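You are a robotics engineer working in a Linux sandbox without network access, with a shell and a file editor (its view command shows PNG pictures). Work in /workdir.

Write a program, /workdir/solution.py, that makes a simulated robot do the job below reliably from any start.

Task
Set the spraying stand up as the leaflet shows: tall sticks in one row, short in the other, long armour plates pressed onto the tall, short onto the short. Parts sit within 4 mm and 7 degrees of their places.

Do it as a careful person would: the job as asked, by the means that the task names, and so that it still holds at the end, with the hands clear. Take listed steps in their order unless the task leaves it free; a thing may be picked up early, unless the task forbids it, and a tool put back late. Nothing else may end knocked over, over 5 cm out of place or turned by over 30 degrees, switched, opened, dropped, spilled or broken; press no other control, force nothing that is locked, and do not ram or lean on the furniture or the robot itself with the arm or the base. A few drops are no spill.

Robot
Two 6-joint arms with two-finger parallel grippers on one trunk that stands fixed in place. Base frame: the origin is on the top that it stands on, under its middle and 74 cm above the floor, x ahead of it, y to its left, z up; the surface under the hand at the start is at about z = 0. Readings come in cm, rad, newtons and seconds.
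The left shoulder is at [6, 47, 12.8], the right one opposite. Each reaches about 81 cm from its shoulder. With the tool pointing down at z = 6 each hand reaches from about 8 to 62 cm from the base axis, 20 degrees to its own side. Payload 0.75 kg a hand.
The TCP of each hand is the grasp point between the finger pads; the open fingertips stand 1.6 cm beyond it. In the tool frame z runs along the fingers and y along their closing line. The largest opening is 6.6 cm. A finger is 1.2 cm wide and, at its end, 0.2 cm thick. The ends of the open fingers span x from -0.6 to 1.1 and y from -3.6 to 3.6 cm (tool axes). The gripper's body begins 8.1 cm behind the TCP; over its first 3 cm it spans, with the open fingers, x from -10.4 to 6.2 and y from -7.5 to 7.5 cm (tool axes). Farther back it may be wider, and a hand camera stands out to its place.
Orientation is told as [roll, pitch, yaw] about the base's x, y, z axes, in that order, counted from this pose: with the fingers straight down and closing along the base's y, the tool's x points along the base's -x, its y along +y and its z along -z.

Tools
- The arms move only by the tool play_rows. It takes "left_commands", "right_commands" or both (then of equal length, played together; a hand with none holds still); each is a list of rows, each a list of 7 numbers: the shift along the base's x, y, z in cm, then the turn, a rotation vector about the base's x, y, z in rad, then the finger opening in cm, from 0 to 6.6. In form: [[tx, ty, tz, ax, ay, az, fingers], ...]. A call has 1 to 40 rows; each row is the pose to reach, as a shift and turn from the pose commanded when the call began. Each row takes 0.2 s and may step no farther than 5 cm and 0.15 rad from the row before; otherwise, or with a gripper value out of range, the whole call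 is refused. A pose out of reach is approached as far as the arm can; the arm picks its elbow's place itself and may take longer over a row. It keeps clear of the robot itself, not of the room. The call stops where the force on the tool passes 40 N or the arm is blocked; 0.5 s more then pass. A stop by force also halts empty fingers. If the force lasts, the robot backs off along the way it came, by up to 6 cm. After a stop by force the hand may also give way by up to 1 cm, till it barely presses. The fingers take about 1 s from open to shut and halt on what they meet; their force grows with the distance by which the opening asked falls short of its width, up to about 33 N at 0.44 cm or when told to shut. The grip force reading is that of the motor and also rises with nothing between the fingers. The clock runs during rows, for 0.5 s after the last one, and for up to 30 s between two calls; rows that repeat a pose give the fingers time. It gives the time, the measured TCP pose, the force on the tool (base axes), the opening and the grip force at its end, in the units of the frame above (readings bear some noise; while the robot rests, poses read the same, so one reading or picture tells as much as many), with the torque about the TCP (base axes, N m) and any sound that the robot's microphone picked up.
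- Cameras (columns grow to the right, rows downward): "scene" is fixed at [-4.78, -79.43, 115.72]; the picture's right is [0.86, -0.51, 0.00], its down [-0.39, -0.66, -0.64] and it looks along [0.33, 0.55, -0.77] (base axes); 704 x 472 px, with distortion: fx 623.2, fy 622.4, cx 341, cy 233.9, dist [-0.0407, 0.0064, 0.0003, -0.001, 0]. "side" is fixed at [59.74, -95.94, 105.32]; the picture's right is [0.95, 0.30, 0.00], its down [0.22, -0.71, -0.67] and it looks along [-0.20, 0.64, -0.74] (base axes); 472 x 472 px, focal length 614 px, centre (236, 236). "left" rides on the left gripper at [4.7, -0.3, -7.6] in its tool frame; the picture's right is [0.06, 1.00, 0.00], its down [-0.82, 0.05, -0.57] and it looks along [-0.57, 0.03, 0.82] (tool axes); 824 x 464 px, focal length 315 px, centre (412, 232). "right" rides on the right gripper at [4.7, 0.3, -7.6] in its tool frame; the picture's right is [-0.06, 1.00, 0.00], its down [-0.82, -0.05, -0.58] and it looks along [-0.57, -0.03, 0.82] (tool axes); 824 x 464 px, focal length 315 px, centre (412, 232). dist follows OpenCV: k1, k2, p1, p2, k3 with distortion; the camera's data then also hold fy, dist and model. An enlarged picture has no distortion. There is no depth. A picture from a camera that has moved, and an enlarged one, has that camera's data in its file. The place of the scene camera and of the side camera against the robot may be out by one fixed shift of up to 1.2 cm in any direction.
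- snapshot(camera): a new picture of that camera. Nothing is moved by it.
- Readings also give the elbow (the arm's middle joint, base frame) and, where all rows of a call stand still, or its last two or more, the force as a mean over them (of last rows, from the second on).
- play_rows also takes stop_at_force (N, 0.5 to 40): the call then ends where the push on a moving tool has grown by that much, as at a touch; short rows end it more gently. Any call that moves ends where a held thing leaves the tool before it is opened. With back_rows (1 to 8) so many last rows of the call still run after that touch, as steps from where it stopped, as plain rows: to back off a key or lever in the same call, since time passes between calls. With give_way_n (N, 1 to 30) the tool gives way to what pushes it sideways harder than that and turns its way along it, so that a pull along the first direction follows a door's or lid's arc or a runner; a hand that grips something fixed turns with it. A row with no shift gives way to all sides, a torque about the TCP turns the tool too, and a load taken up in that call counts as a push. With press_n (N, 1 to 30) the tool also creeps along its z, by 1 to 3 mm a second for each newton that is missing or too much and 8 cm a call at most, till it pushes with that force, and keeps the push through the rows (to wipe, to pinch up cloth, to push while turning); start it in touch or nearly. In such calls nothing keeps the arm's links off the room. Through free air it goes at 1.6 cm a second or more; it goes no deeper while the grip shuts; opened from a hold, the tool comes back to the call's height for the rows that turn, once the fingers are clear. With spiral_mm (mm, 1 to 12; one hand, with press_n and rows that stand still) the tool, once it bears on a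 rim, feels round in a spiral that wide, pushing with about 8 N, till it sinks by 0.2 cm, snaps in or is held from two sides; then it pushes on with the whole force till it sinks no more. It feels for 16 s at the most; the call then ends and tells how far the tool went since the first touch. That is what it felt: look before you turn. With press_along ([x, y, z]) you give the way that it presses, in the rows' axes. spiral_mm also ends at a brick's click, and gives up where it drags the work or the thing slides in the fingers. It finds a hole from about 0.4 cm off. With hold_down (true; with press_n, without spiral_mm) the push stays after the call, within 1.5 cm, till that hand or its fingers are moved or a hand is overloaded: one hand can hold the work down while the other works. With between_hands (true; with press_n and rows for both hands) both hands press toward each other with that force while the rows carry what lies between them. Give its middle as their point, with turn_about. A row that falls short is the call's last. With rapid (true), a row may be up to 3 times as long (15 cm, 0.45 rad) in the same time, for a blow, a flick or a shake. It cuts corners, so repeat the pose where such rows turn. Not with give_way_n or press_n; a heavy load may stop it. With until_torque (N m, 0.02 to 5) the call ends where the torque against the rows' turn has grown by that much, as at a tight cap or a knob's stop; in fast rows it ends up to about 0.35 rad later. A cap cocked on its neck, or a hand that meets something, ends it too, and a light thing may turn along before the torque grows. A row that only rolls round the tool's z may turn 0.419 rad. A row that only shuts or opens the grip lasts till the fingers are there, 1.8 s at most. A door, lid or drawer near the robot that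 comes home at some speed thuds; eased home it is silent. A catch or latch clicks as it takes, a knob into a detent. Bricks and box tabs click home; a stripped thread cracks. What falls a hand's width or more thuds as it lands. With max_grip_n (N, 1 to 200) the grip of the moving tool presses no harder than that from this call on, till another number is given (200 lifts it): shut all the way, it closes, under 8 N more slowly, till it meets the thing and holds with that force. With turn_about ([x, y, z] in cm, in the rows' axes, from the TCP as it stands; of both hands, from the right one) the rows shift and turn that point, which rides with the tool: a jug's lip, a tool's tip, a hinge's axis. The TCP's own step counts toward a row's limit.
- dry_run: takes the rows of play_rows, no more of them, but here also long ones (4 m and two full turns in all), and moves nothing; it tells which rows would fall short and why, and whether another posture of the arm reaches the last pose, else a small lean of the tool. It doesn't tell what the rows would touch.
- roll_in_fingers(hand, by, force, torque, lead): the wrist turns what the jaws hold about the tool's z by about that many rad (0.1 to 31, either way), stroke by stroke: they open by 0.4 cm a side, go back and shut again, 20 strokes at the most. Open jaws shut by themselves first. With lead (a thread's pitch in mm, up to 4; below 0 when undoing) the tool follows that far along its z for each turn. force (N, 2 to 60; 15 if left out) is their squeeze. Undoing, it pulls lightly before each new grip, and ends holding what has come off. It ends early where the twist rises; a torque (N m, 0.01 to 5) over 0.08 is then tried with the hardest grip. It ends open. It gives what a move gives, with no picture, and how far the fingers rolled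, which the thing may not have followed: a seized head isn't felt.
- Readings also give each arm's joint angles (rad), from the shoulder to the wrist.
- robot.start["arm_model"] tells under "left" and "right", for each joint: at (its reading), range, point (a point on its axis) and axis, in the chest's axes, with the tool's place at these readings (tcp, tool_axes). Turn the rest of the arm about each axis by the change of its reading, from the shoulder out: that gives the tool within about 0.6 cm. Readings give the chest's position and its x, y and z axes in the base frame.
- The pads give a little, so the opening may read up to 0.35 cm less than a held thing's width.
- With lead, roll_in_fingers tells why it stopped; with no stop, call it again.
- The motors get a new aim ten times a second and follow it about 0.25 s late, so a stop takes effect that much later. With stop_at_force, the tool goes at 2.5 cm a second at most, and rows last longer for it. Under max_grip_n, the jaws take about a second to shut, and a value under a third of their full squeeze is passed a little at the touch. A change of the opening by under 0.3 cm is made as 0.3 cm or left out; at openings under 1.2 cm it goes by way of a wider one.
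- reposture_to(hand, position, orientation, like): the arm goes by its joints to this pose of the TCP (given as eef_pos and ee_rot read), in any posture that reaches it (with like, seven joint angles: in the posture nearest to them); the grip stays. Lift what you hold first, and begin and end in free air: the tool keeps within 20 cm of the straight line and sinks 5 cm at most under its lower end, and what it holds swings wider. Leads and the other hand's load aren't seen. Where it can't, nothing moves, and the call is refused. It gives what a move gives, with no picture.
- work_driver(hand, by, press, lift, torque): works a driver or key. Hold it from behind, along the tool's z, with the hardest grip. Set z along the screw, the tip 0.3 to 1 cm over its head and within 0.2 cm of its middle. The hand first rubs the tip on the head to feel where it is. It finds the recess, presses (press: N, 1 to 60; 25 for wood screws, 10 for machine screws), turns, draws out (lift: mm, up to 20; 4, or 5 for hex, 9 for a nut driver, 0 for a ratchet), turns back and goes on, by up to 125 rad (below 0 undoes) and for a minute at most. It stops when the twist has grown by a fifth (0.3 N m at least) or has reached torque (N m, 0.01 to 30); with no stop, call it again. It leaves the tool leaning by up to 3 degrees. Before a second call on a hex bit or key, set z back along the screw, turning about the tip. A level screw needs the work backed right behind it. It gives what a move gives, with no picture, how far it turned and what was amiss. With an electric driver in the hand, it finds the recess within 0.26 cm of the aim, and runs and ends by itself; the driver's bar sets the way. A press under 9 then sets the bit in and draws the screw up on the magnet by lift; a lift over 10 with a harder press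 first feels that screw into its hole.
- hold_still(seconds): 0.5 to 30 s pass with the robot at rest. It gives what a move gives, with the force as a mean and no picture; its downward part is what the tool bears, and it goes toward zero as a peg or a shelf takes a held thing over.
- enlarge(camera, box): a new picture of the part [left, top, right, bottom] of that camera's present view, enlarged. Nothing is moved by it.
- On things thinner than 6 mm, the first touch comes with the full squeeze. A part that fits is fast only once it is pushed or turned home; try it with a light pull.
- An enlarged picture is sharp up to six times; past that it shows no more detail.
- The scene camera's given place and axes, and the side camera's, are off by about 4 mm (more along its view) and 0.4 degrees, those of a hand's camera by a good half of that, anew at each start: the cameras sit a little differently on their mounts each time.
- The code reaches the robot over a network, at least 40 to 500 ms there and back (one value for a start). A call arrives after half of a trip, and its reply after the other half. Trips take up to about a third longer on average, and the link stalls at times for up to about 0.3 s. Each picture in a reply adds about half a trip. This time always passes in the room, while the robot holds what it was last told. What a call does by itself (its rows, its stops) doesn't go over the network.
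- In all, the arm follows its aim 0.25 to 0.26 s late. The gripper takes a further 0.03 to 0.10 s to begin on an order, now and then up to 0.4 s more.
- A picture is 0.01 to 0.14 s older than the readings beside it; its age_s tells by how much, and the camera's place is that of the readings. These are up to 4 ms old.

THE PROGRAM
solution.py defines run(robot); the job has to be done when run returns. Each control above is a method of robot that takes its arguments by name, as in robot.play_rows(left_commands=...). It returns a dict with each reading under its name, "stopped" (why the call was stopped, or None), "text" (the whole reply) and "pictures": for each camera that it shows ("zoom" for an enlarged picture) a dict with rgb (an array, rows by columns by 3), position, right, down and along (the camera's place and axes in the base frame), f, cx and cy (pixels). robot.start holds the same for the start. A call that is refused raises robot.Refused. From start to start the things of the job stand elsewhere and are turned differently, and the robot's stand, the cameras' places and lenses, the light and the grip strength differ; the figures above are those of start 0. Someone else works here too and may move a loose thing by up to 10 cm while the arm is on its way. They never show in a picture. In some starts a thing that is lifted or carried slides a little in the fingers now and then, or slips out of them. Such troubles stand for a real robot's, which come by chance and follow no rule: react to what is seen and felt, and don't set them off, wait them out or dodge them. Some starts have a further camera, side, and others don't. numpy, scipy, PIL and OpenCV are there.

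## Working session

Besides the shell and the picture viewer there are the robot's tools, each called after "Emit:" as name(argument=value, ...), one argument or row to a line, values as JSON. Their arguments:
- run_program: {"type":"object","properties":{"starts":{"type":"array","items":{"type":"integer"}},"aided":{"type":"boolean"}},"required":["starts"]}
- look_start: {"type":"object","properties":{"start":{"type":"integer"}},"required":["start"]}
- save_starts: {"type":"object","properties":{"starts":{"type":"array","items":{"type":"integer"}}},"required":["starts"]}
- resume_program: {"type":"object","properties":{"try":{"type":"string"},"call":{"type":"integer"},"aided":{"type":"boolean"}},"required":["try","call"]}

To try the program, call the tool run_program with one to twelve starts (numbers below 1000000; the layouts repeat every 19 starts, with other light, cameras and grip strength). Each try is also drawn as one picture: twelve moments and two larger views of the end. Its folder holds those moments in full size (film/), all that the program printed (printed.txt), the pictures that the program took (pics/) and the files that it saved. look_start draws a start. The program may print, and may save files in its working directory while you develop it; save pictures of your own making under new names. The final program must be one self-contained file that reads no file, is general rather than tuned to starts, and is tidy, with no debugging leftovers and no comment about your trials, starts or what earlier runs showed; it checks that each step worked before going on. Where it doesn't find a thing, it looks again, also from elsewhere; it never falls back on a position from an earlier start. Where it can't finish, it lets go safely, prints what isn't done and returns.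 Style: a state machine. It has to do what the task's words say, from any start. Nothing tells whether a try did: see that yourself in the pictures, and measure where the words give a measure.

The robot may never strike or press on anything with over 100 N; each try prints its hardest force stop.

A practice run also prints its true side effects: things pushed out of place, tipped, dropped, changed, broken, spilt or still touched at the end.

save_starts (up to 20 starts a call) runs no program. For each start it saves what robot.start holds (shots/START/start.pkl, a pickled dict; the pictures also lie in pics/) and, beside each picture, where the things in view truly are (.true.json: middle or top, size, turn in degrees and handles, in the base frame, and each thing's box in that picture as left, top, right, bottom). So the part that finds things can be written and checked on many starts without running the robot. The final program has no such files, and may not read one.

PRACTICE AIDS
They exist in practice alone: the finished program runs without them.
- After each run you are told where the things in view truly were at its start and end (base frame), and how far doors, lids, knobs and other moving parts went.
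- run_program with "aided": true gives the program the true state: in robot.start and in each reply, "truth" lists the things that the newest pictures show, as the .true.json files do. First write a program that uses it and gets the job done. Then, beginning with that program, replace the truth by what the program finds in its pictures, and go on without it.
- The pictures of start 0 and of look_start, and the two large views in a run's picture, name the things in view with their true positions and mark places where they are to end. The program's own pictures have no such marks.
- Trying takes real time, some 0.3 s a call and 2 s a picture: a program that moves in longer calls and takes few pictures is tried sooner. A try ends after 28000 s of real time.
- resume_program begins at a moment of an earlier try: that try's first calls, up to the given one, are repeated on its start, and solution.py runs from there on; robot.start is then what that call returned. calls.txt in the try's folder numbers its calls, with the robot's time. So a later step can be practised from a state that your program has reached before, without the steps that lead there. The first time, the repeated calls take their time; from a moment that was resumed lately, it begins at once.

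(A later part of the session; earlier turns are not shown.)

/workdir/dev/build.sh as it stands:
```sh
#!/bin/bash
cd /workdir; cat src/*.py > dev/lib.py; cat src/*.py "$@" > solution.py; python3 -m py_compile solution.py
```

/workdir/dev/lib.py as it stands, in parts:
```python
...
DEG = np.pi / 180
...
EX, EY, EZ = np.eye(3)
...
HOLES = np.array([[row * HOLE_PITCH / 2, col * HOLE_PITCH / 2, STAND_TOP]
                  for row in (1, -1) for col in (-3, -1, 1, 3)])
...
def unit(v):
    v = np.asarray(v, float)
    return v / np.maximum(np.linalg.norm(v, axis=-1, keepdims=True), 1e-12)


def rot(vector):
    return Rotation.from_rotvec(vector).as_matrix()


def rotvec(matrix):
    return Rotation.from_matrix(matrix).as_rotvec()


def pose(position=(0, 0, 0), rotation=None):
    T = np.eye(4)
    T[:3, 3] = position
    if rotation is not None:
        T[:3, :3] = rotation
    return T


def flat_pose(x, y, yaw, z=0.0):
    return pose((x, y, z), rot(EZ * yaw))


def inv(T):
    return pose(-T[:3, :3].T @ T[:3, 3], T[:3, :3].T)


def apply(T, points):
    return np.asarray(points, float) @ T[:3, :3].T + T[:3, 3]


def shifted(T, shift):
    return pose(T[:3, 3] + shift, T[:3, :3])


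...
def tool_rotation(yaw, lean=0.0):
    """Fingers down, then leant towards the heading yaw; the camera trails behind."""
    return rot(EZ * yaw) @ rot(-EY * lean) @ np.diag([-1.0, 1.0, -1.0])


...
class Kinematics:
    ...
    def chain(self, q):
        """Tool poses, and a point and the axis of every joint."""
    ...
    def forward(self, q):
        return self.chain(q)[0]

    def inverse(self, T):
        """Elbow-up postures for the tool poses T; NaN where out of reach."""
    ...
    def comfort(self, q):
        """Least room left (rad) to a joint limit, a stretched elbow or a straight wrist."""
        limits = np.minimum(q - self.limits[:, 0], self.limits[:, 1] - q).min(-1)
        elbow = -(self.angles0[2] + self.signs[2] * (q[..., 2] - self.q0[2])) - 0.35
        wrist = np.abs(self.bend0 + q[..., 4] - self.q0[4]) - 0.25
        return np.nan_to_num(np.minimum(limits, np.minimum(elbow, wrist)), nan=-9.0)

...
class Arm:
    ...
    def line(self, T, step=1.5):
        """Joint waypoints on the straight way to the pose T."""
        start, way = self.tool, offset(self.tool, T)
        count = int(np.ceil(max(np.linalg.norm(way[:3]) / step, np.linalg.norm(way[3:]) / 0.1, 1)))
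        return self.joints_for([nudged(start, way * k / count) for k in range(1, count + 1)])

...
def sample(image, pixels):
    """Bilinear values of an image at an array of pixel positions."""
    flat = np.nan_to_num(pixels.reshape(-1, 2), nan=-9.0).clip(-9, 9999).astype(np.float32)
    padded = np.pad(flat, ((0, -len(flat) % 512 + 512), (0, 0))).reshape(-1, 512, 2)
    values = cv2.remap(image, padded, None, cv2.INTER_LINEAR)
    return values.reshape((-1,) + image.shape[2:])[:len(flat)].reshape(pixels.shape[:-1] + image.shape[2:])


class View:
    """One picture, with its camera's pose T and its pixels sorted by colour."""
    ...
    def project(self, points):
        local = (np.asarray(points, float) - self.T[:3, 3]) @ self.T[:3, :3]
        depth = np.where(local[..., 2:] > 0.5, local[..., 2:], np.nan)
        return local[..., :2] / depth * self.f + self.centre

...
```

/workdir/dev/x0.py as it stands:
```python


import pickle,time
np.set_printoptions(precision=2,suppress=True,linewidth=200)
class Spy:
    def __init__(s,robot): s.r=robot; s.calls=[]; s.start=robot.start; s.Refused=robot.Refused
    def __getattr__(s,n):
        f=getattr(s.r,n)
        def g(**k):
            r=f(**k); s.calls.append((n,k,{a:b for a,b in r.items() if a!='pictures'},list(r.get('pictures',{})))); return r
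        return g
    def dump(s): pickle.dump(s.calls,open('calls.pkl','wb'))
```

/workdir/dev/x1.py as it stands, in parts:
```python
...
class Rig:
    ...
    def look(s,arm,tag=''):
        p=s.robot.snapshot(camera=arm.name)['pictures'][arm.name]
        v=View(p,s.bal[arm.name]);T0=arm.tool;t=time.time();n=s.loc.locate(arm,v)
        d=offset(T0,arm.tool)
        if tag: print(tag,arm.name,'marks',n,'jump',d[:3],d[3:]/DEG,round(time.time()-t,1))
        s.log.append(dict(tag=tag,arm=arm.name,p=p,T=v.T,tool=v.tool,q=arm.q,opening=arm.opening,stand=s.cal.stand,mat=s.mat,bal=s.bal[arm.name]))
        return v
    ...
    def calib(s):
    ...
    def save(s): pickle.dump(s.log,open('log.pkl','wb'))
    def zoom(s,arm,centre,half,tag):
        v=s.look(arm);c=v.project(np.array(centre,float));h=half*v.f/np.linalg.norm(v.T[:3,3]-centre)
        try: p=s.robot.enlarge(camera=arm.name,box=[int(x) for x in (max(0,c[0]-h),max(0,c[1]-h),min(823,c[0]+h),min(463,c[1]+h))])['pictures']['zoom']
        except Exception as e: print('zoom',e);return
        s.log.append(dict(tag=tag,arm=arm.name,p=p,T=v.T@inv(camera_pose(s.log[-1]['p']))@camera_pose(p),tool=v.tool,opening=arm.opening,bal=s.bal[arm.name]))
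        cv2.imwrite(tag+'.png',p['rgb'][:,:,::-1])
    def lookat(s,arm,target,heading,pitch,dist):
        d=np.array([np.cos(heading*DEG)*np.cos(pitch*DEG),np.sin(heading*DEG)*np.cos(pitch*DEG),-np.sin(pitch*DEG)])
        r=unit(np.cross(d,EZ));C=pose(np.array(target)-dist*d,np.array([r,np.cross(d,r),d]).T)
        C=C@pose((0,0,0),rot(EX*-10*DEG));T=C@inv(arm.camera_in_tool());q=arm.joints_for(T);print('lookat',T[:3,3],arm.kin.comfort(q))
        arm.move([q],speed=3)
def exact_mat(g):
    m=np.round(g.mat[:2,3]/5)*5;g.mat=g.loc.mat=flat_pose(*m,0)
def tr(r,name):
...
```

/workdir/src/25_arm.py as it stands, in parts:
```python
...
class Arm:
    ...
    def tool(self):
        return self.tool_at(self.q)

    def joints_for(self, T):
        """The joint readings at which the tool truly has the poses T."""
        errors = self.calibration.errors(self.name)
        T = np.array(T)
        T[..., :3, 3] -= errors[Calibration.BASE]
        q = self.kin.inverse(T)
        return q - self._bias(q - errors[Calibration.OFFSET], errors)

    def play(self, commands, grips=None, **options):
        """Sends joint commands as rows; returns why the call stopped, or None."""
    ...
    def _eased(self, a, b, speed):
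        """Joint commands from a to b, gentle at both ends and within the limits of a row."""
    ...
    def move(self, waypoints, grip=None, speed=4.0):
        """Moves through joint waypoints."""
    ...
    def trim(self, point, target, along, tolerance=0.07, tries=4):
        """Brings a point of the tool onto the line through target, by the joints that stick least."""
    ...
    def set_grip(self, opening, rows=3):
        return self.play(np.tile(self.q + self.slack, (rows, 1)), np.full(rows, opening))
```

View /workdir/v/z.png

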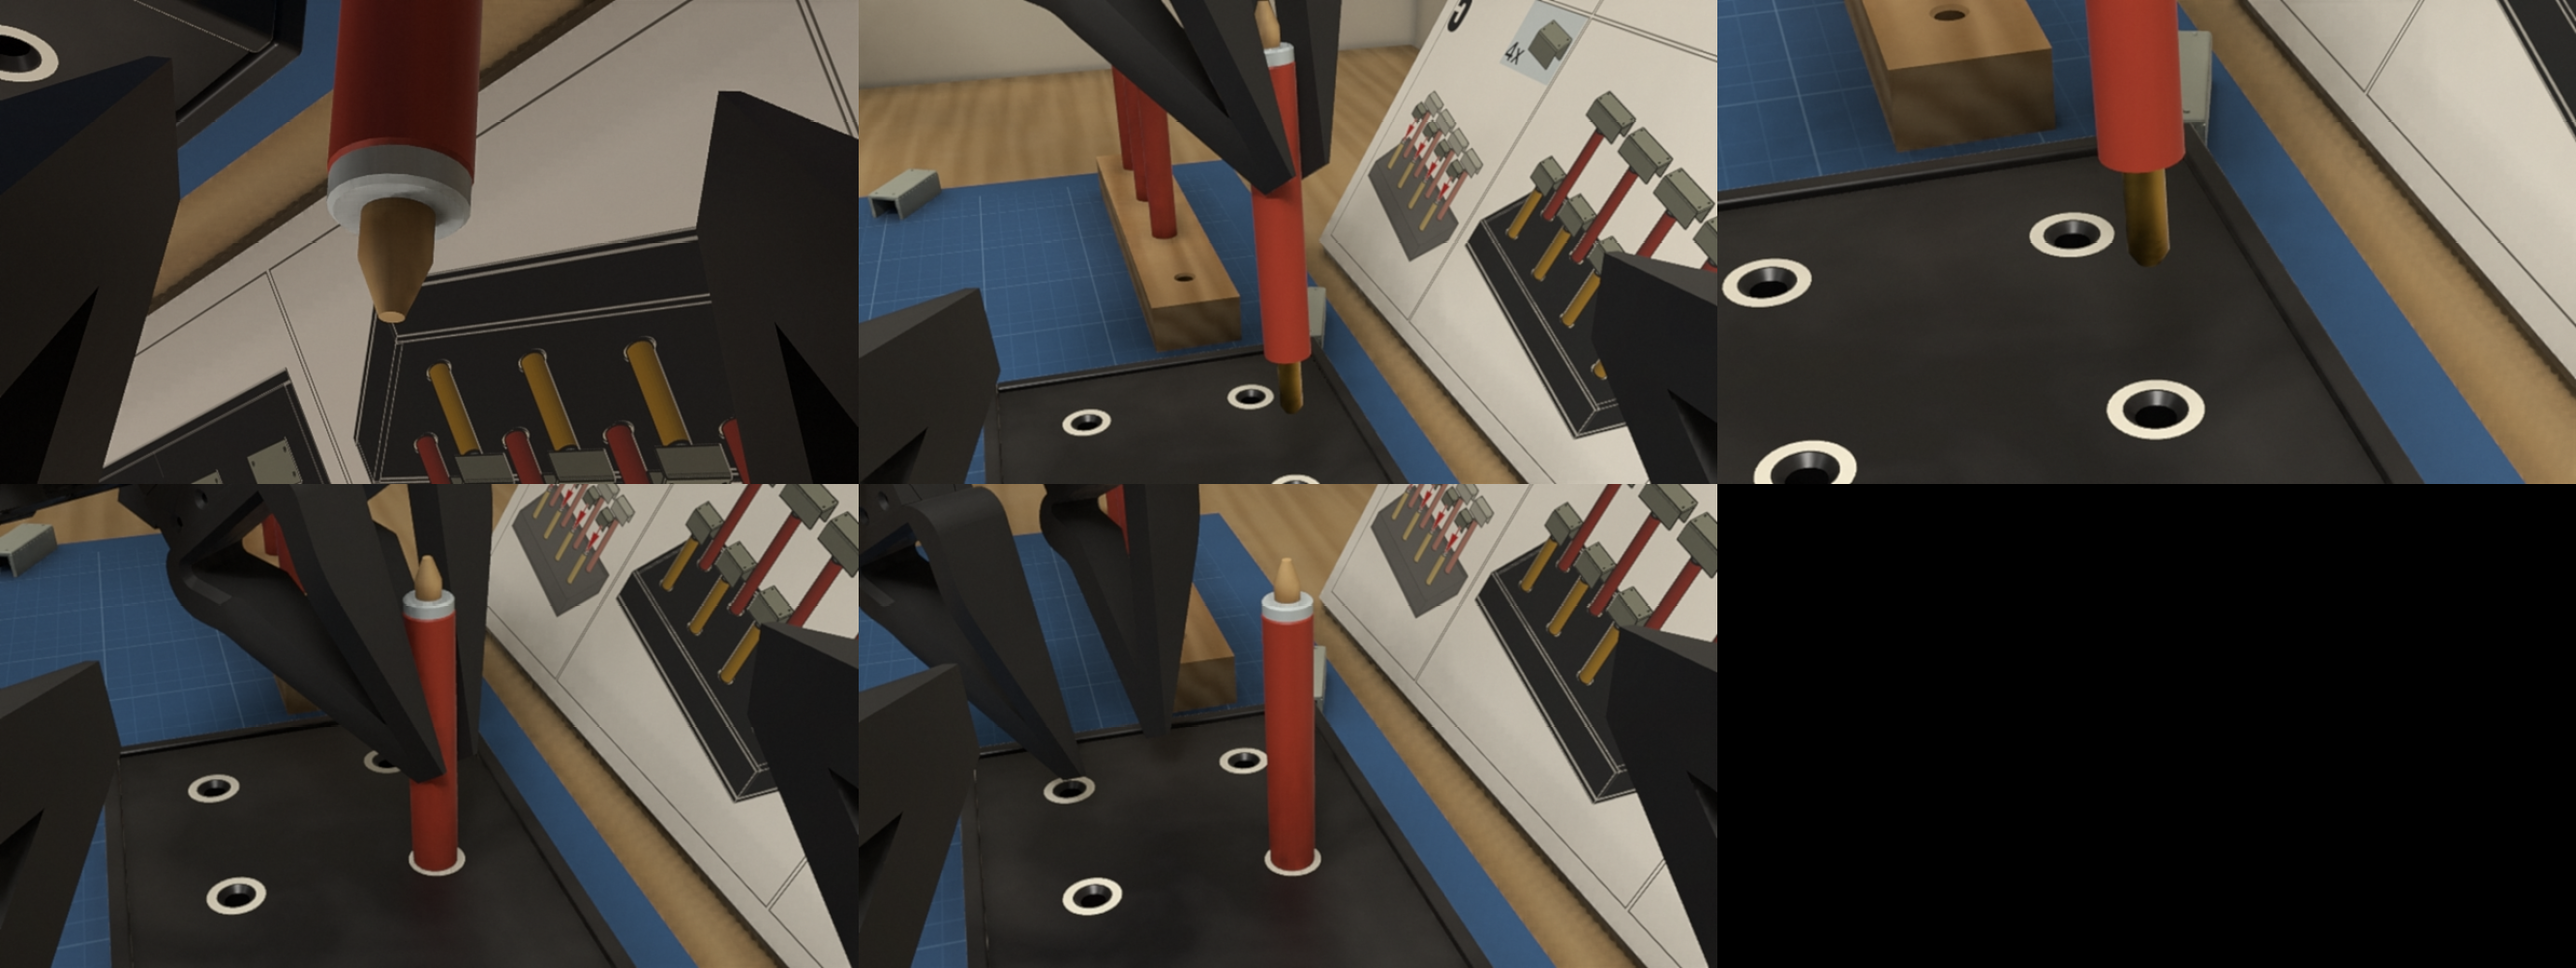

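```bash
cd /workdir; cat > dev/a18.py <<'E'
import pickle,numpy as np,sys,cv2
sys.path.insert(0,'dev')
from lib import *
np.set_printoptions(precision=3,suppress=True,linewidth=200)
L=pickle.load(open('runs/009_start3/log.pkl','rb'))
Z={e['tag']:e for e in L if e['tag'].startswith('z')}
def side(e,c,z0,z1,s=60,w=1.5):
    v=View(e['p'],e['bal']);v.T=e['T'];r=unit(np.cross(np.array([*c,0])-v.T[:3,3],EZ))
    u=np.arange(-w,w,1/s);z=np.arange(z1,z0,-1/s)
    P=np.array([*c,0])+u[None,:,None]*r+z[:,None,None]*EZ
    im=sample(e['p']['rgb'],v.project(P)).copy();im=(255*(im/255)**0.7).astype(np.uint8)
    for k in np.arange(np.ceil(z0*2)/2,z1,0.5):
        y=int((z1-k)*s);cv2.line(im,(0,y),(25,y),(0,255,0));cv2.putText(im,f'{k}',(0,y-2),0,0.35,(0,255,0))
    for x in(-0.6,0,0.6): cv2.line(im,(int((w+x)*s),0),(int((w+x)*s),9999),(0,255,255))
    print(r,v.T[:3,3]);return im
ims=[side(Z['z4'],(43.73,2.75),1,14),side(Z['z3'],(43.73,2.75),1,14),side(Z['z0'],(44,19),1,14),side(Z['z1'],(43.73,2.75),5,18),side(Z['z2'],(43.73,2.75),5,18)]
cv2.imwrite('v/z.png',np.hstack(ims)[:,:,::-1])
print(L[-2]['stand'][:2,3])
E
python3 dev/a18.py
```

```text
[ 0.964 -0.267  0.   ] [ 37.874 -18.366  19.35 ]
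[ 0.963 -0.268  0.   ] [ 37.861 -18.368  19.392]
[-0.815 -0.579  0.   ] [37.169 28.613 16.103]
[ 0.964 -0.267  0.   ] [ 37.885 -18.362  19.749]
[ 0.964 -0.267  0.   ] [ 37.878 -18.358  19.695]
[41.046  0.051]
```

View /workdir/v/z.png

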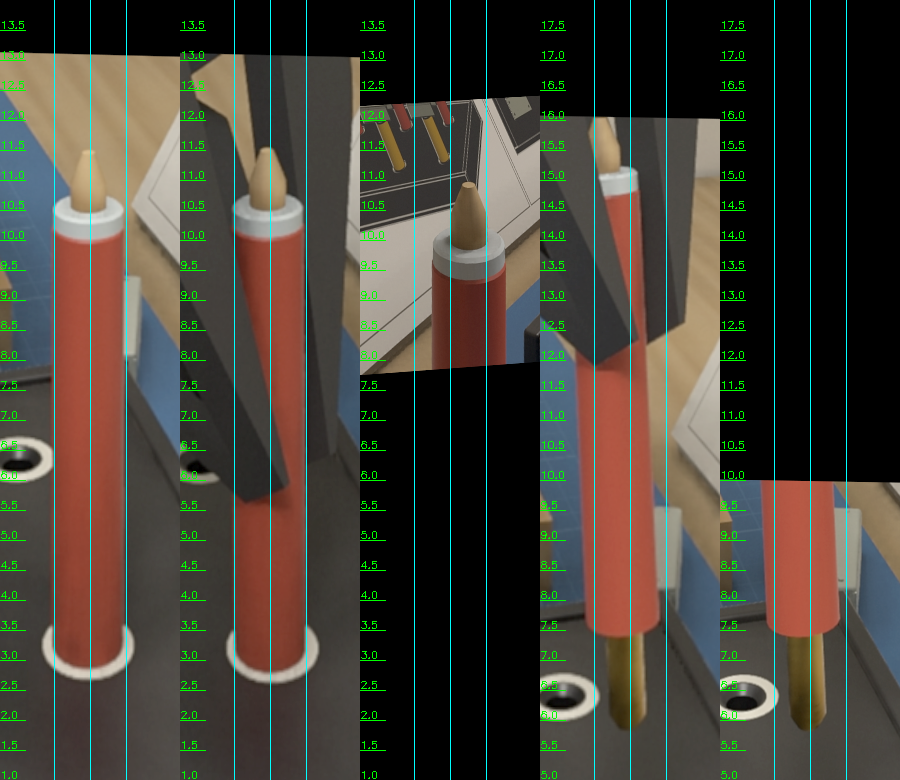

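```bash
cd /workdir; python3 - <<'E'
import pickle,numpy as np,cv2
L=pickle.load(open('runs/009_start3/log.pkl','rb'))
Z={e['tag']:e['p']['rgb'] for e in L}
cv2.imwrite('v/z.png',np.vstack([np.hstack([Z['pre'],Z['held']]),np.hstack([Z['over'],Z['near']])])[:,:,::-1])
E
```

```text
(no output)
```

View /workdir/v/z.png

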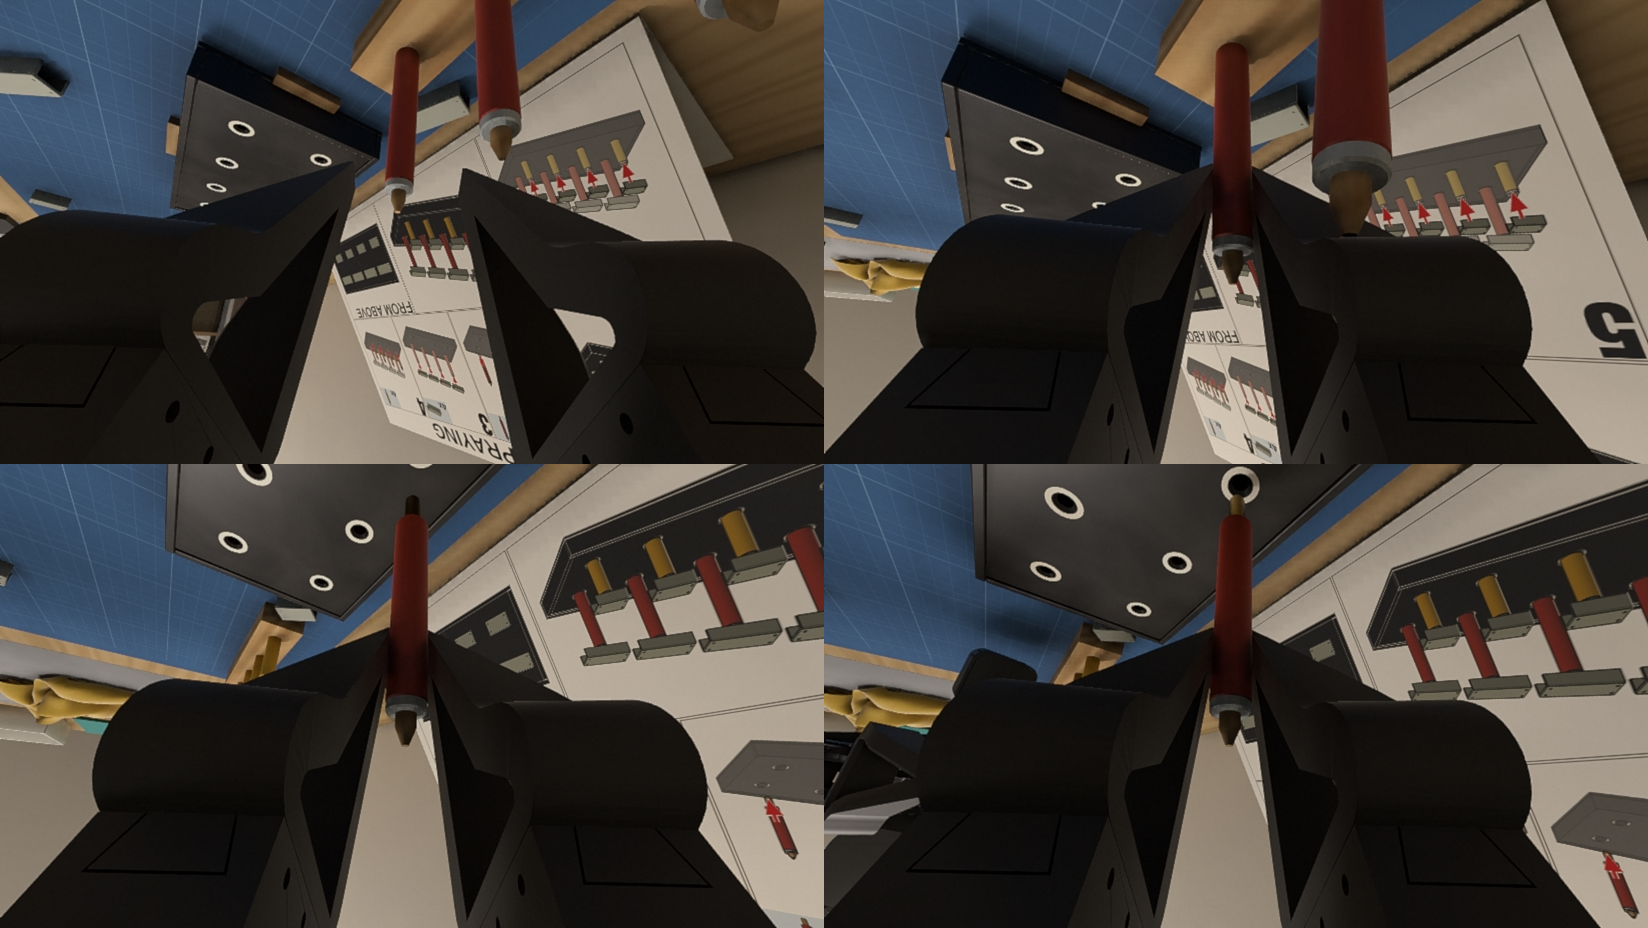

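```bash
cd /workdir; cat >> dev/x1.py <<'E'
def extra(r):
    return [l for l in r['text'].split('\n') if not l.startswith(('t:','left','right','chest'))]
def descend(a,S,goal,n,step=0.2,lim=1.0):
    T=a.tool
    for k in range(1,n):
        c=a.q+a.slack;P=a.kin.forward(c)
        st=a.play(a.kin.inverse(np.array([shifted(P,[0,0,-step])]*2)))
        print(k,(a.tool@S)[:3,3]-goal,a.force,a.opening,extra(a.reply))
        if st or (a.tool[2,3]-(T[2,3]-step*k))>lim: break
E
sed -i 's/m=np.round(g.mat\[:2,3\]\/5)\*5;/m=np.round(g.mat[:2,3]\/5)*5+[0.35,0];/' dev/x1.py
cat > dev/x3r.py <<'E'
def run(robot):
    robot=Spy(robot);g=Rig(robot);exact_mat(g)
    try:
        g.calib();a=g.arms['left'];b=g.arms['right'];m=g.mat[:3,3]
        R=tool_rotation(-50*DEG,25*DEG);G=np.array([0.15,0,0.7]);p=np.array([44,19,8.8])
        T=pose(p-R@G,R);pre=shifted(T,-R[:,2]*5)
        a.move([a.joints_for(shifted(pre,[0,0,6])),a.joints_for(pre)],grip=3.5,speed=3);g.look(a)
        a.move(a.line(T),speed=1);a.trim(G,p,EZ)
        a.set_grip(0,4);S=inv(a.tool)@pose([44,19,1.1]);g.look(a,'held')
        hole=apply(g.cal.stand,HOLES[2])
        a.move(a.line(shifted(a.tool,[0,0,5])),speed=2)
        a.move(a.line(pose(hole+[0,0,3])@inv(S)),speed=2)
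        a.move(a.line(pose(hole+[0,0,0.5])@inv(S)),speed=1);g.look(a,'near');print('trim',a.trim(S[:3,3],hole,EZ))
        c=a.q+a.slack;a.play(np.tile(c,(15,1)),press_n=10,press_along=[0,0,-1]);print((a.tool@S)[:3,3]-hole,a.force,extra(a.reply))
        a.set_grip(3,4);a.move(a.line(shifted(a.tool,-R[:,2]*7)),speed=2)
        R=tool_rotation(-42*DEG,25*DEG);G=np.array([0.15,0,0.9]);p=np.array([22.7,22.3,1.75])
        T=pose(p-R@G,R);pre=shifted(T,[0,0,4])
        a.move([a.joints_for(shifted(pre,[0,0,12])),a.joints_for(pre)],grip=4,speed=3);g.look(a,'pre2');g.zoom(a,p,2,'z0')
        a.move(a.line(T),speed=1);print('trim',a.trim(G,p,EZ),apply(a.tool,G)-p);g.look(a,'at2')
        a.set_grip(0,4);print('grip',a.opening,a.reply['left_grasp_force'],a.force,apply(a.tool,G)-p)
        S=inv(a.tool)@flat_pose(22.7,22.3,-42*DEG,2.1)
        a.move(a.line(shifted(a.tool,[0,0,18])),speed=2);g.look(a,'held2')
        c=np.array([28,0,20.])
        Tv=pose(c,rot(EZ*-90*DEG)@rot(EY*-50*DEG))@inv(S);print(a.kin.comfort(a.joints_for(Tv)))
        a.move([a.joints_for(Tv)],speed=3)
        g.lookat(b,c,80,5,17);g.zoom(b,c,1.7,'z1')
        top=hole+[0,0,8.3]
        g.lookat(b,top,80,15,20)
        a.move([a.joints_for(flat_pose(*top[:2],-90*DEG,top[2]+5)@inv(S))],speed=3);g.look(a,'over2')
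        a.move(a.line(flat_pose(*top[:2],-90*DEG,top[2]+1.8)@inv(S)),speed=1);g.look(a,'near2');print('trim',a.trim(S[:3,3],top,EZ))
        g.zoom(b,top,2.5,'z2')
        descend(a,S,top,30,0.25,2.0)
        g.zoom(b,top,2.5,'z3');g.look(a,'pressed')
        a.set_grip(4,4);a.move(a.line(shifted(a.tool,[0,0,6])),speed=2);g.zoom(b,top,2.5,'z4')
    finally: g.save();robot.dump()
E
dev/build.sh dev/x0.py dev/x1.py dev/x3r.py
cat > dev/zz.py <<'E'
import cv2,numpy as np,sys,pickle
d=sys.argv[1];L=pickle.load(open(f'runs/{d}/log.pkl','rb'));Z={e['tag']:e['p']['rgb'] for e in L}
ims=[Z[t] for t in sys.argv[2:]]
if len(ims)%2: ims.append(ims[0]*0)
im=np.vstack([np.hstack(ims[i:i+2]) for i in range(0,len(ims),2)])
cv2.imwrite('v/z.png',(255*(im[:,:,::-1]/255)**0.8).astype(np.uint8))
E
```

```text
(no output)
```

Emit:
run_program(
  starts=[3],
)

```text
start 3: the program ran to its end; ended at 169 s after 90 calls; force stops 0; side effects: prep board is still touched; picture: runs/010_start3/film.png
truly, at the start (base frame, cm): tall painting stick middle [44.0, 19.0, 6.1], turned -90.0 degrees; tall painting stick middle [44.0, 24.0, 6.1], turned -90.0 degrees; tall painting stick middle [44.0, 29.0, 6.1], turned -90.0 degrees; tall painting stick middle [44.0, 34.0, 6.1], turned -90.0 degrees; short painting stick middle [44.0, -19.0, 4.6], turned -90.0 degrees; short painting stick middle [44.0, -24.0, 4.6], turned -90.0 degrees; short painting stick middle [44.0, -29.0, 4.6], turned -90.0 degrees; short painting stick middle [44.0, -34.0, 4.6], turned -90.0 degrees; long bent armour plate middle [48.3, 16.0, 1.5], turned 71.0 degrees; long bent armour plate middle [31.6, 37.7, 1.5], turned 63.0 degrees; long bent armour plate middle [22.7, 22.3, 1.5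], turned 138.0 degrees; long bent armour plate middle [27.0, 1.4, 1.5], turned 35.0 degrees; short bent armour plate middle [44.5, -14.8, 1.5], turned -143.0 degrees; short bent armour plate middle [51.5, -30.3, 1.0], turned -89.0 degrees; short bent armour plate middle [26.1, 8.8, 1.5], turned 76.0 degrees; short bent armour plate middle [24.0, -25.1, 1.5], turned -17.0 degrees
truly, at the end (base frame, cm): tall painting stick middle [44.3, 2.7, 6.5], turned -91.0 degrees; tall painting stick middle [44.0, 24.0, 6.1], turned -90.0 degrees; tall painting stick middle [44.0, 29.0, 6.1], turned -90.0 degrees; tall painting stick middle [44.0, 34.0, 6.1], turned -90.0 degrees; short painting stick middle [44.0, -19.0, 4.6], turned -90.0 degrees; short painting stick middle [44.0, -24.0, 4.6], turned -90.0 degrees; short painting stick middle [44.0, -29.0, 4.6], turned -90.0 degrees; short painting stick middle [44.1, -34.0, 4.6], turned -90.0 degrees; long bent armour plate middle [48.3, 16.0, 1.5], turned 71.0 degrees; long bent armour plate middle [31.6, 37.7, 1.5], turned 63.0 degrees; long bent armour plate middle [44.3, 2.7, 11.3], turned 92.0 degrees; long bent armour plate middle [27.0, 1.4, 1.5], turned 35.0 degrees; short bent armour plate middle [44.5, -14.8, 1.5], turned -143.0 degrees; short bent armour plate middle [51.6, -30.3, 1.0], turned -90.0 degrees; short bent armour plate middle [26.1, 8.8, 1.5], turned 76.0 degrees; short bent armour plate middle [24.0, -25.1, 1.5], turned -17.0 degrees
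stand [6.03 0.1  0.  ]
held left marks 188 jump [0.   0.01 0.03] [ 0.02  0.   -0.02] 0.0
near left marks 294 jump [ 0.01 -0.    0.02] [ 0.03  0.03 -0.07] 0.0
trim 0.012669852204575468
[ 0.43 -0.54 -1.78] [-2.4  2.8 11.1] []
pre2 left marks 376 jump [ 0.07 -0.08  0.08] [ 0.01  0.04 -0.01] 0.0
trim 0.024993809105128467 [ 0.02 -0.01  0.04]
at2 left marks 257 jump [-0.    0.01  0.  ] [-0.   -0.   -0.04] 0.0
grip 1.71 32.9 [1.1 0.7 6.2] [-0.    0.11  0.06]
held2 left marks 438 jump [0.02 0.01 0.03] [-0.04  0.06  0.12] 0.0
0.4303427350358138
lookat [26.67 -7.89 19.53] 0.429694608683052
lookat [42.28 -7.86 13.23] 0.6248522281080189
over2 left marks 243 jump [-0.03  0.08 -0.08] [-0.1  -0.1  -0.11] 0.0
near2 left marks 230 jump [-0.    0.01  0.  ] [0.01 0.   0.  ] 0.0
trim 0.05334011695772326
1 [-0.03 -0.04  1.21] [ 6.1 -5.2  1.2] 1.71 []
2 [-0.1  -0.11  0.99] [ 8.6 -7.5  1.7] 1.71 []
3 [-0.16 -0.12  0.81] [ 8.7 -7.2  0.3] 1.71 []
4 [-0.12 -0.13  0.72] [ 6.4 -7.2  1.7] 1.71 []
5 [-0.12 -0.11  0.55] [ 6.4 -6.8  1.5] 1.71 []
6 [-0.14 -0.19  0.46] [ 8.  -7.3  5.4] 1.71 []
7 [-0.13 -0.2   0.47] [ 5.5 -4.8  3.3] 1.71 []
8 [-0.04 -0.31  0.49] [ 6.1 -5.6  5.3] 1.71 []
9 [-0.06 -0.33  0.5 ] [ 6.1 -4.   7.3] 1.71 []
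10 [-0.05 -0.44  0.47] [ 5.9 -5.1  9.7] 1.71 []
11 [-0.01 -0.48  0.47] [ 4.2 -3.9  9.6] 1.71 []
12 [ 0.02 -0.5   0.46] [ 3.6 -3.2  9. ] 1.71 []
pressed left marks 227 jump [-0.01  0.    0.01] [-0.01 -0.   -0.01] 0.0
```

```bash
cd /workdir; python3 dev/zz.py 010_start3 z0 held2 z1 near2 z2 z3 z4 pressed
```

```text
(no output)
```

View /workdir/v/z.png

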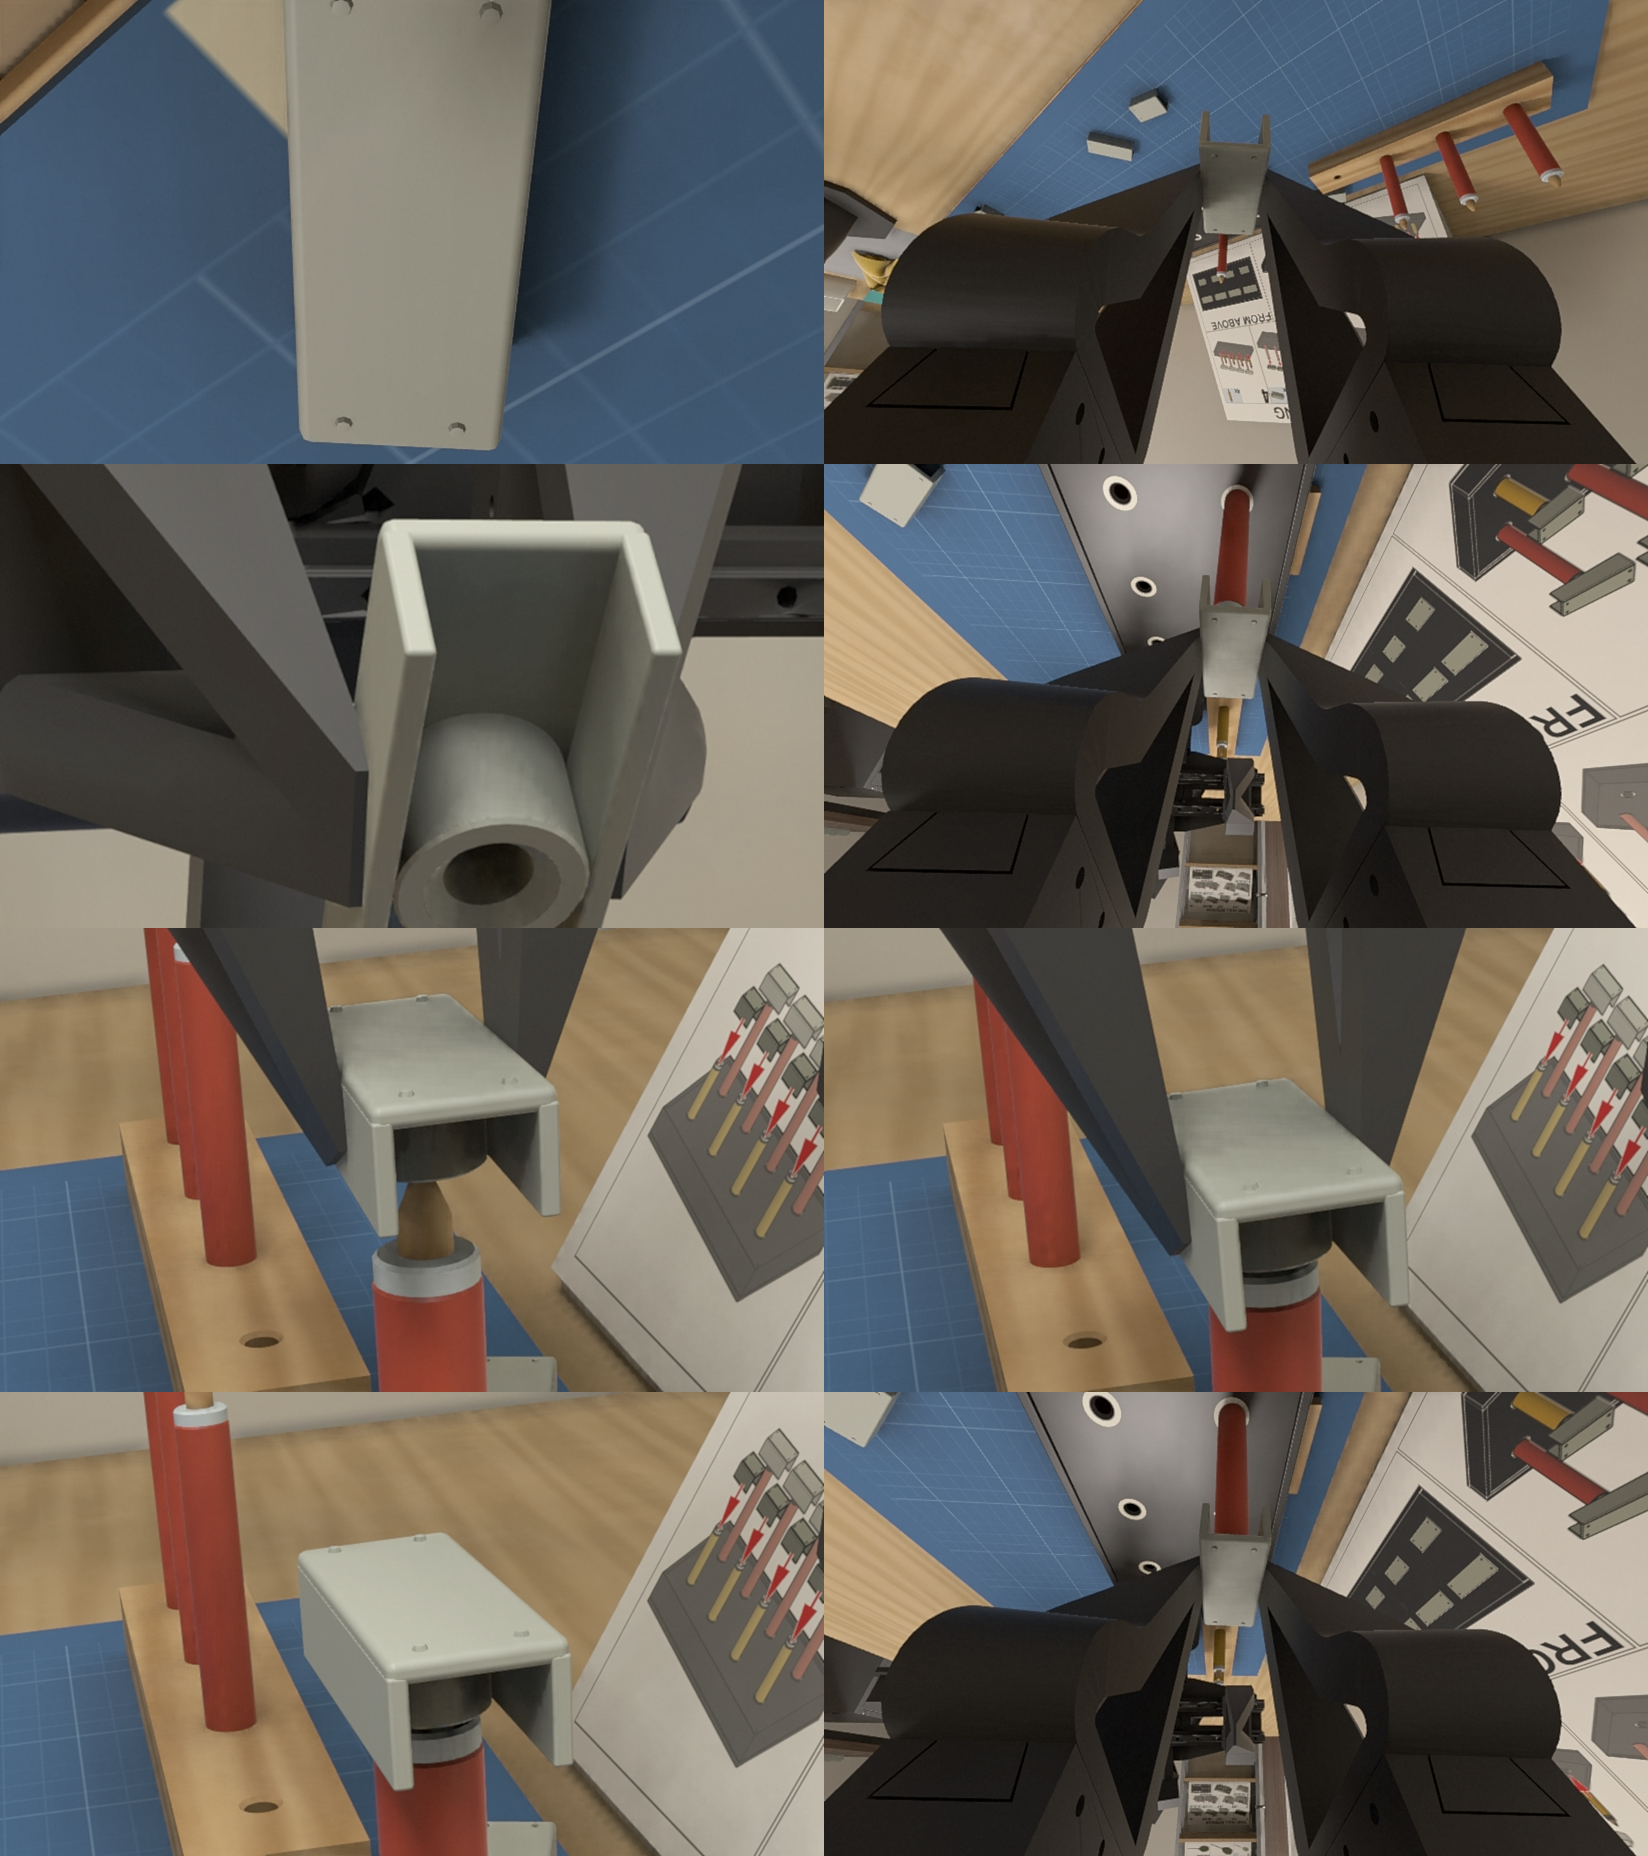

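```bash
cd /workdir; cat >> dev/x1.py <<'E'
KP=np.array([43,265,227,10.4,37.1,10.4])
def push(a,S,goal,forces,lim=0.8,cb=None):
    q0=a.q.copy();z0=(a.tool@S)[2,3]
    T,P,A=a.kin.chain(q0);Jv=np.cross(A,apply(T,S[:3,3])-P)
    for F in forces:
        tau=Jv@(-EZ*F)/100;dz=(a.tool@S)[2,3]-z0
        qb=a.kin.inverse(shifted(T,[0,0,dz]))
        c=qb+tau/KP+np.tanh(tau/KP/a.FRICTION)*a.FRICTION
        c0=a.q+a.slack;st=a.play(np.array([(c+c0)/2,c,c]))
        print(F,(a.tool@S)[:3,3]-goal,rotvec(a.kin.forward(a.q)[:3,:3]@T[:3,:3].T)/DEG,a.force,a.opening,extra(a.reply))
        if cb: cb(F)
        if st or abs((a.tool@S)[2,3]-z0)>lim: break
def relax(a):
    a.play(a._eased(a.q+a.slack,a.q,1.5))
E
cat > dev/x3r.py <<'E'
def run(robot):
    robot=Spy(robot);g=Rig(robot);exact_mat(g)
    try:
        g.calib();a=g.arms['left'];b=g.arms['right'];m=g.mat[:3,3]
        R=tool_rotation(-50*DEG,25*DEG);G=np.array([0.15,0,0.7]);p=np.array([44,19,8.8])
        T=pose(p-R@G,R);pre=shifted(T,-R[:,2]*5)
        a.move([a.joints_for(shifted(pre,[0,0,6])),a.joints_for(pre)],grip=3.5,speed=3);g.look(a)
        a.move(a.line(T),speed=1);a.trim(G,p,EZ)
        a.set_grip(0,4);S=inv(a.tool)@pose([44,19,1.1]);g.look(a,'held')
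        hole=apply(g.cal.stand,HOLES[2])
        a.move(a.line(shifted(a.tool,[0,0,5])),speed=2)
        a.move(a.line(pose(hole+[0,0,3])@inv(S)),speed=2)
        a.move(a.line(pose(hole+[0,0,0.5])@inv(S)),speed=1);g.look(a,'near');print('trim',a.trim(S[:3,3],hole,EZ))
        a.move(a.line(shifted(a.tool,[0,0,-1.7])),speed=0.5)
        push(a,S,hole,[0,2,4,6,8,10,12,14]);relax(a);g.look(a,'in')
        push(a,S,hole,[0,-2,-4,-6,-8,-10,-12],0.4);g.look(a,'pulled')
        push(a,S,hole,[0,4,8,12],1.5);relax(a)
        a.set_grip(3,4);a.move(a.line(shifted(a.tool,-R[:,2]*7)),speed=2)
        R=tool_rotation(-42*DEG,25*DEG);G=np.array([0.15,0,0.9]);p=np.array([22.7,22.3,1.75])
        T=pose(p-R@G,R);pre=shifted(T,[0,0,4])
        a.move([a.joints_for(shifted(pre,[0,0,12])),a.joints_for(pre)],grip=4,speed=3);g.look(a)
        a.move(a.line(T),speed=1);a.trim(G,p,EZ)
        a.set_grip(0,4);S=inv(a.tool)@flat_pose(22.7,22.3,-42*DEG,2.1)
        a.move(a.line(shifted(a.tool,[0,0,15])),speed=2)
        top=hole+[0,0,8.3]
        g.lookat(b,top,85,22,24)
        a.move([a.joints_for(flat_pose(*top[:2],-90*DEG,top[2]+5)@inv(S))],speed=3);g.look(a)
        a.move(a.line(flat_pose(*top[:2],-90*DEG,top[2]+1.8)@inv(S)),speed=1);g.look(a,'near2');print('trim',a.trim(S[:3,3],top,EZ))
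        a.move(a.line(shifted(a.tool,[0,0,-1.0])),speed=0.5)
        push(a,S,top,[0,2,4,6,8,10,12,14,16,18,20,22,25,28],1.0,lambda F:F in(6,12,18,25) and g.zoom(b,top,1.5,f'z{F}'));relax(a)
        g.zoom(b,top,1.5,'z3');g.look(a,'pressed')
        a.set_grip(4,4);a.move(a.line(shifted(a.tool,[0,0,6])),speed=2);g.zoom(b,top,1.5,'z4')
    finally: g.save();robot.dump()
E
dev/build.sh dev/x0.py dev/x1.py dev/x3r.py
```

```text
(no output)
```

Emit:
run_program(
  starts=[3],
)

```text
start 3: the program ran to its end; ended at 194 s after 111 calls; force stops 0; side effects: prep stick is still touched; picture: runs/011_start3/film.png
truly, at the start (base frame, cm): tall painting stick middle [44.0, 19.0, 6.1], turned -90.0 degrees; tall painting stick middle [44.0, 24.0, 6.1], turned -90.0 degrees; tall painting stick middle [44.0, 29.0, 6.1], turned -90.0 degrees; tall painting stick middle [44.0, 34.0, 6.1], turned -90.0 degrees; short painting stick middle [44.0, -19.0, 4.6], turned -90.0 degrees; short painting stick middle [44.0, -24.0, 4.6], turned -90.0 degrees; short painting stick middle [44.0, -29.0, 4.6], turned -90.0 degrees; short painting stick middle [44.0, -34.0, 4.6], turned -90.0 degrees; long bent armour plate middle [48.3, 16.0, 1.5], turned 71.0 degrees; long bent armour plate middle [31.6, 37.7, 1.5], turned 63.0 degrees; long bent armour plate middle [22.7, 22.3, 1.5], turned 138.0 degrees; long bent armour plate middle [27.0, 1.4, 1.5], turned 35.0 degrees; short bent armour plate middle [44.5, -14.8, 1.5], turned -143.0 degrees; short bent armour plate middle [51.5, -30.3, 1.0], turned -89.0 degrees; short bent armour plate middle [26.1, 8.8, 1.5], turned 76.0 degrees; short bent armour plate middle [24.0, -25.1, 1.5], turned -17.0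 degrees
truly, at the end (base frame, cm): tall painting stick middle [44.1, 2.8, 6.5], turned -84.0 degrees; tall painting stick middle [44.0, 24.0, 6.1], turned -90.0 degrees; tall painting stick middle [44.0, 29.0, 6.1], turned -90.0 degrees; tall painting stick middle [44.0, 34.0, 6.1], turned -90.0 degrees; short painting stick middle [44.0, -19.0, 4.6], turned -90.0 degrees; short painting stick middle [44.2, -24.3, 4.6], turned -88.0 degrees; short painting stick middle [44.0, -29.0, 4.6], turned -90.0 degrees; short painting stick middle [44.0, -34.0, 4.6], turned -90.0 degrees; long bent armour plate middle [48.3, 16.0, 1.5], turned 71.0 degrees; long bent armour plate middle [31.6, 37.7, 1.5], turned 63.0 degrees; long bent armour plate middle [44.1, 2.8, 11.2], turned 98.0 degrees; long bent armour plate middle [27.0, 1.4, 1.5], turned 35.0 degrees; short bent armour plate middle [44.5, -14.8, 1.5], turned -143.0 degrees; short bent armour plate middle [51.5, -30.3, 1.0], turned -90.0 degrees; short bent armour plate middle [26.1, 8.8, 1.5], turned 76.0 degrees; short bent armour plate middle [24.0, -25.1, 1.5], turned -17.0 degrees
s 183 jump [0.01 0.02 0.04] [ 0.01  0.01 -0.02] 0.0
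near left marks 288 jump [ 0.   -0.02 -0.  ] [ 0.06 -0.02 -0.07] 0.0
trim 0.14395067463010205
0 [ 0.1  -0.15 -1.41] [-0.09 -0.07  0.  ] [ 2.6 -2.3  0.1] 1.04 []
2 [-0.05  0.06 -1.76] [0.27 0.21 0.06] [-0.4  0.9  1. ] 1.04 []
4 [-0.06  0.08 -1.77] [0.18 0.14 0.06] [ 0.  -1.1  8.3] 1.04 []
6 [-0.08  0.11 -1.77] [0.27 0.21 0.11] [ 1.1 -0.8 10.2] 1.04 []
8 [-0.12  0.12 -1.76] [0.31 0.25 0.17] [ 4.2 -4.3 13.4] 1.04 []
10 [-0.17  0.13 -1.77] [0.28 0.48 0.19] [ 7.3 -6.7 16.6] 1.04 []
12 [-0.23  0.2  -1.83] [0.45 0.63 0.19] [ 3.3 -2.5 15.3] 1.04 []
14 [-0.36  0.37 -2.19] [0.87 1.02 0.17] [ 2.6 -2.7 14.7] 1.04 []
in left marks 236 jump [-0.04  0.01 -0.01] [-0.01 -0.03  0.05] 0.0
0 [-0.31  0.36 -2.15] [0. 0. 0.] [0.6 1.3 1. ] 1.04 []
-2 [-0.25  0.31 -2.1 ] [-0.1  -0.15  0.02] [-3.4  5.  -3.1] 1.04 []
-4 [ 0.07  0.01 -1.84] [-0.57 -0.85 -0.08] [ 3.2 -4.1 -2.2] 1.04 []
-6 [ 0.13 -0.07 -1.54] [-0.78 -0.95 -0.17] [ 1.3 -0.8 -5.1] 1.04 []
pulled left marks 243 jump [0.03 0.01 0.02] [ 0.02  0.06 -0.04] 0.0
0 [ 0.05 -0.05 -1.66] [ 0.03 -0.04 -0.26] [ 3.5 -3.6 -0.1] 1.04 []
4 [-0.17  0.29 -2.21] [ 0.81  0.64 -0.17] [-0.8  3.5  2.2] 1.04 []
8 [-0.17  0.27 -2.22] [ 0.58  0.46 -0.06] [ 6.9 -6.1 13.8] 1.04 []
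12 [-0.3   0.32 -2.34] [0.45 0.63 0.19] [ 2.5 -1.9 13.6] 1.04 []
lookat [ 42.89 -11.48  16.01] 0.7584465917416466
near2 left marks 215 jump [0.03 0.01 0.  ] [ 0.02  0.03 -0.03] 0.0
trim 0.04809714309853149
0 [-0.16 -0.14  0.57] [ 0.18  0.36 -0.28] [-1.6  2.6 -2.3] 1.71 []
2 [-0.1  -0.04  0.52] [ 0.63  0.09 -0.22] [-0.4  2.   0.9] 1.71 []
4 [-0.18  0.07  0.54] [ 1.21  0.07 -0.62] [ 0.  -1.   4.9] 1.71 []
6 [-0.03  0.12  0.45] [ 1.36 -0.36 -0.66] [ 0.4 -0.4  9.3] 1.71 []
8 [-0.05  0.16  0.44] [ 1.47 -0.57 -0.68] [ 4.6 -5.2 13.2] 1.71 []
10 [-0.08  0.35  0.4 ] [ 2.14 -0.87 -1.14] [ 2.5 -3.  15. ] 1.71 []
12 [-0.12  0.38  0.39] [ 2.3  -1.2  -1.12] [ 2.7 -3.5 17.3] 1.71 []
14 [-0.18  0.58  0.43] [ 3.04 -1.4  -1.46] [-4.8  3.8 16.5] 1.71 []
16 [-0.18  0.59  0.43] [ 3.25 -1.57 -1.63] [ 5.6 -8.3 23.3] 1.71 []
18 [-0.17  0.63  0.4 ] [ 3.63 -1.97 -1.82] [ 3.4 -6.9 24.5] 1.71 []
20 [-0.19  0.8   0.32] [ 4.19 -2.23 -2.08] [-5.8  2.8 23.8] 1.71 []
22 [-0.19  0.92  0.15] [ 4.68 -2.53 -2.15] [  6.7 -10.   32.3] 1.71 ['heard: snap']
25 [-0.09  1.19 -0.06] [ 5.45 -3.08 -2.37] [ 3.4 -7.2 34.6] 1.69 []
28 [-0.11  2.29 -3.23] [ 9.42 -1.95 -3.09] [ 3.  -5.1 19.8] 1.12 []
pressed left marks 123 jump [-0.04 -0.    0.05] [-0.02 -0.01  0.17] 0.0
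```

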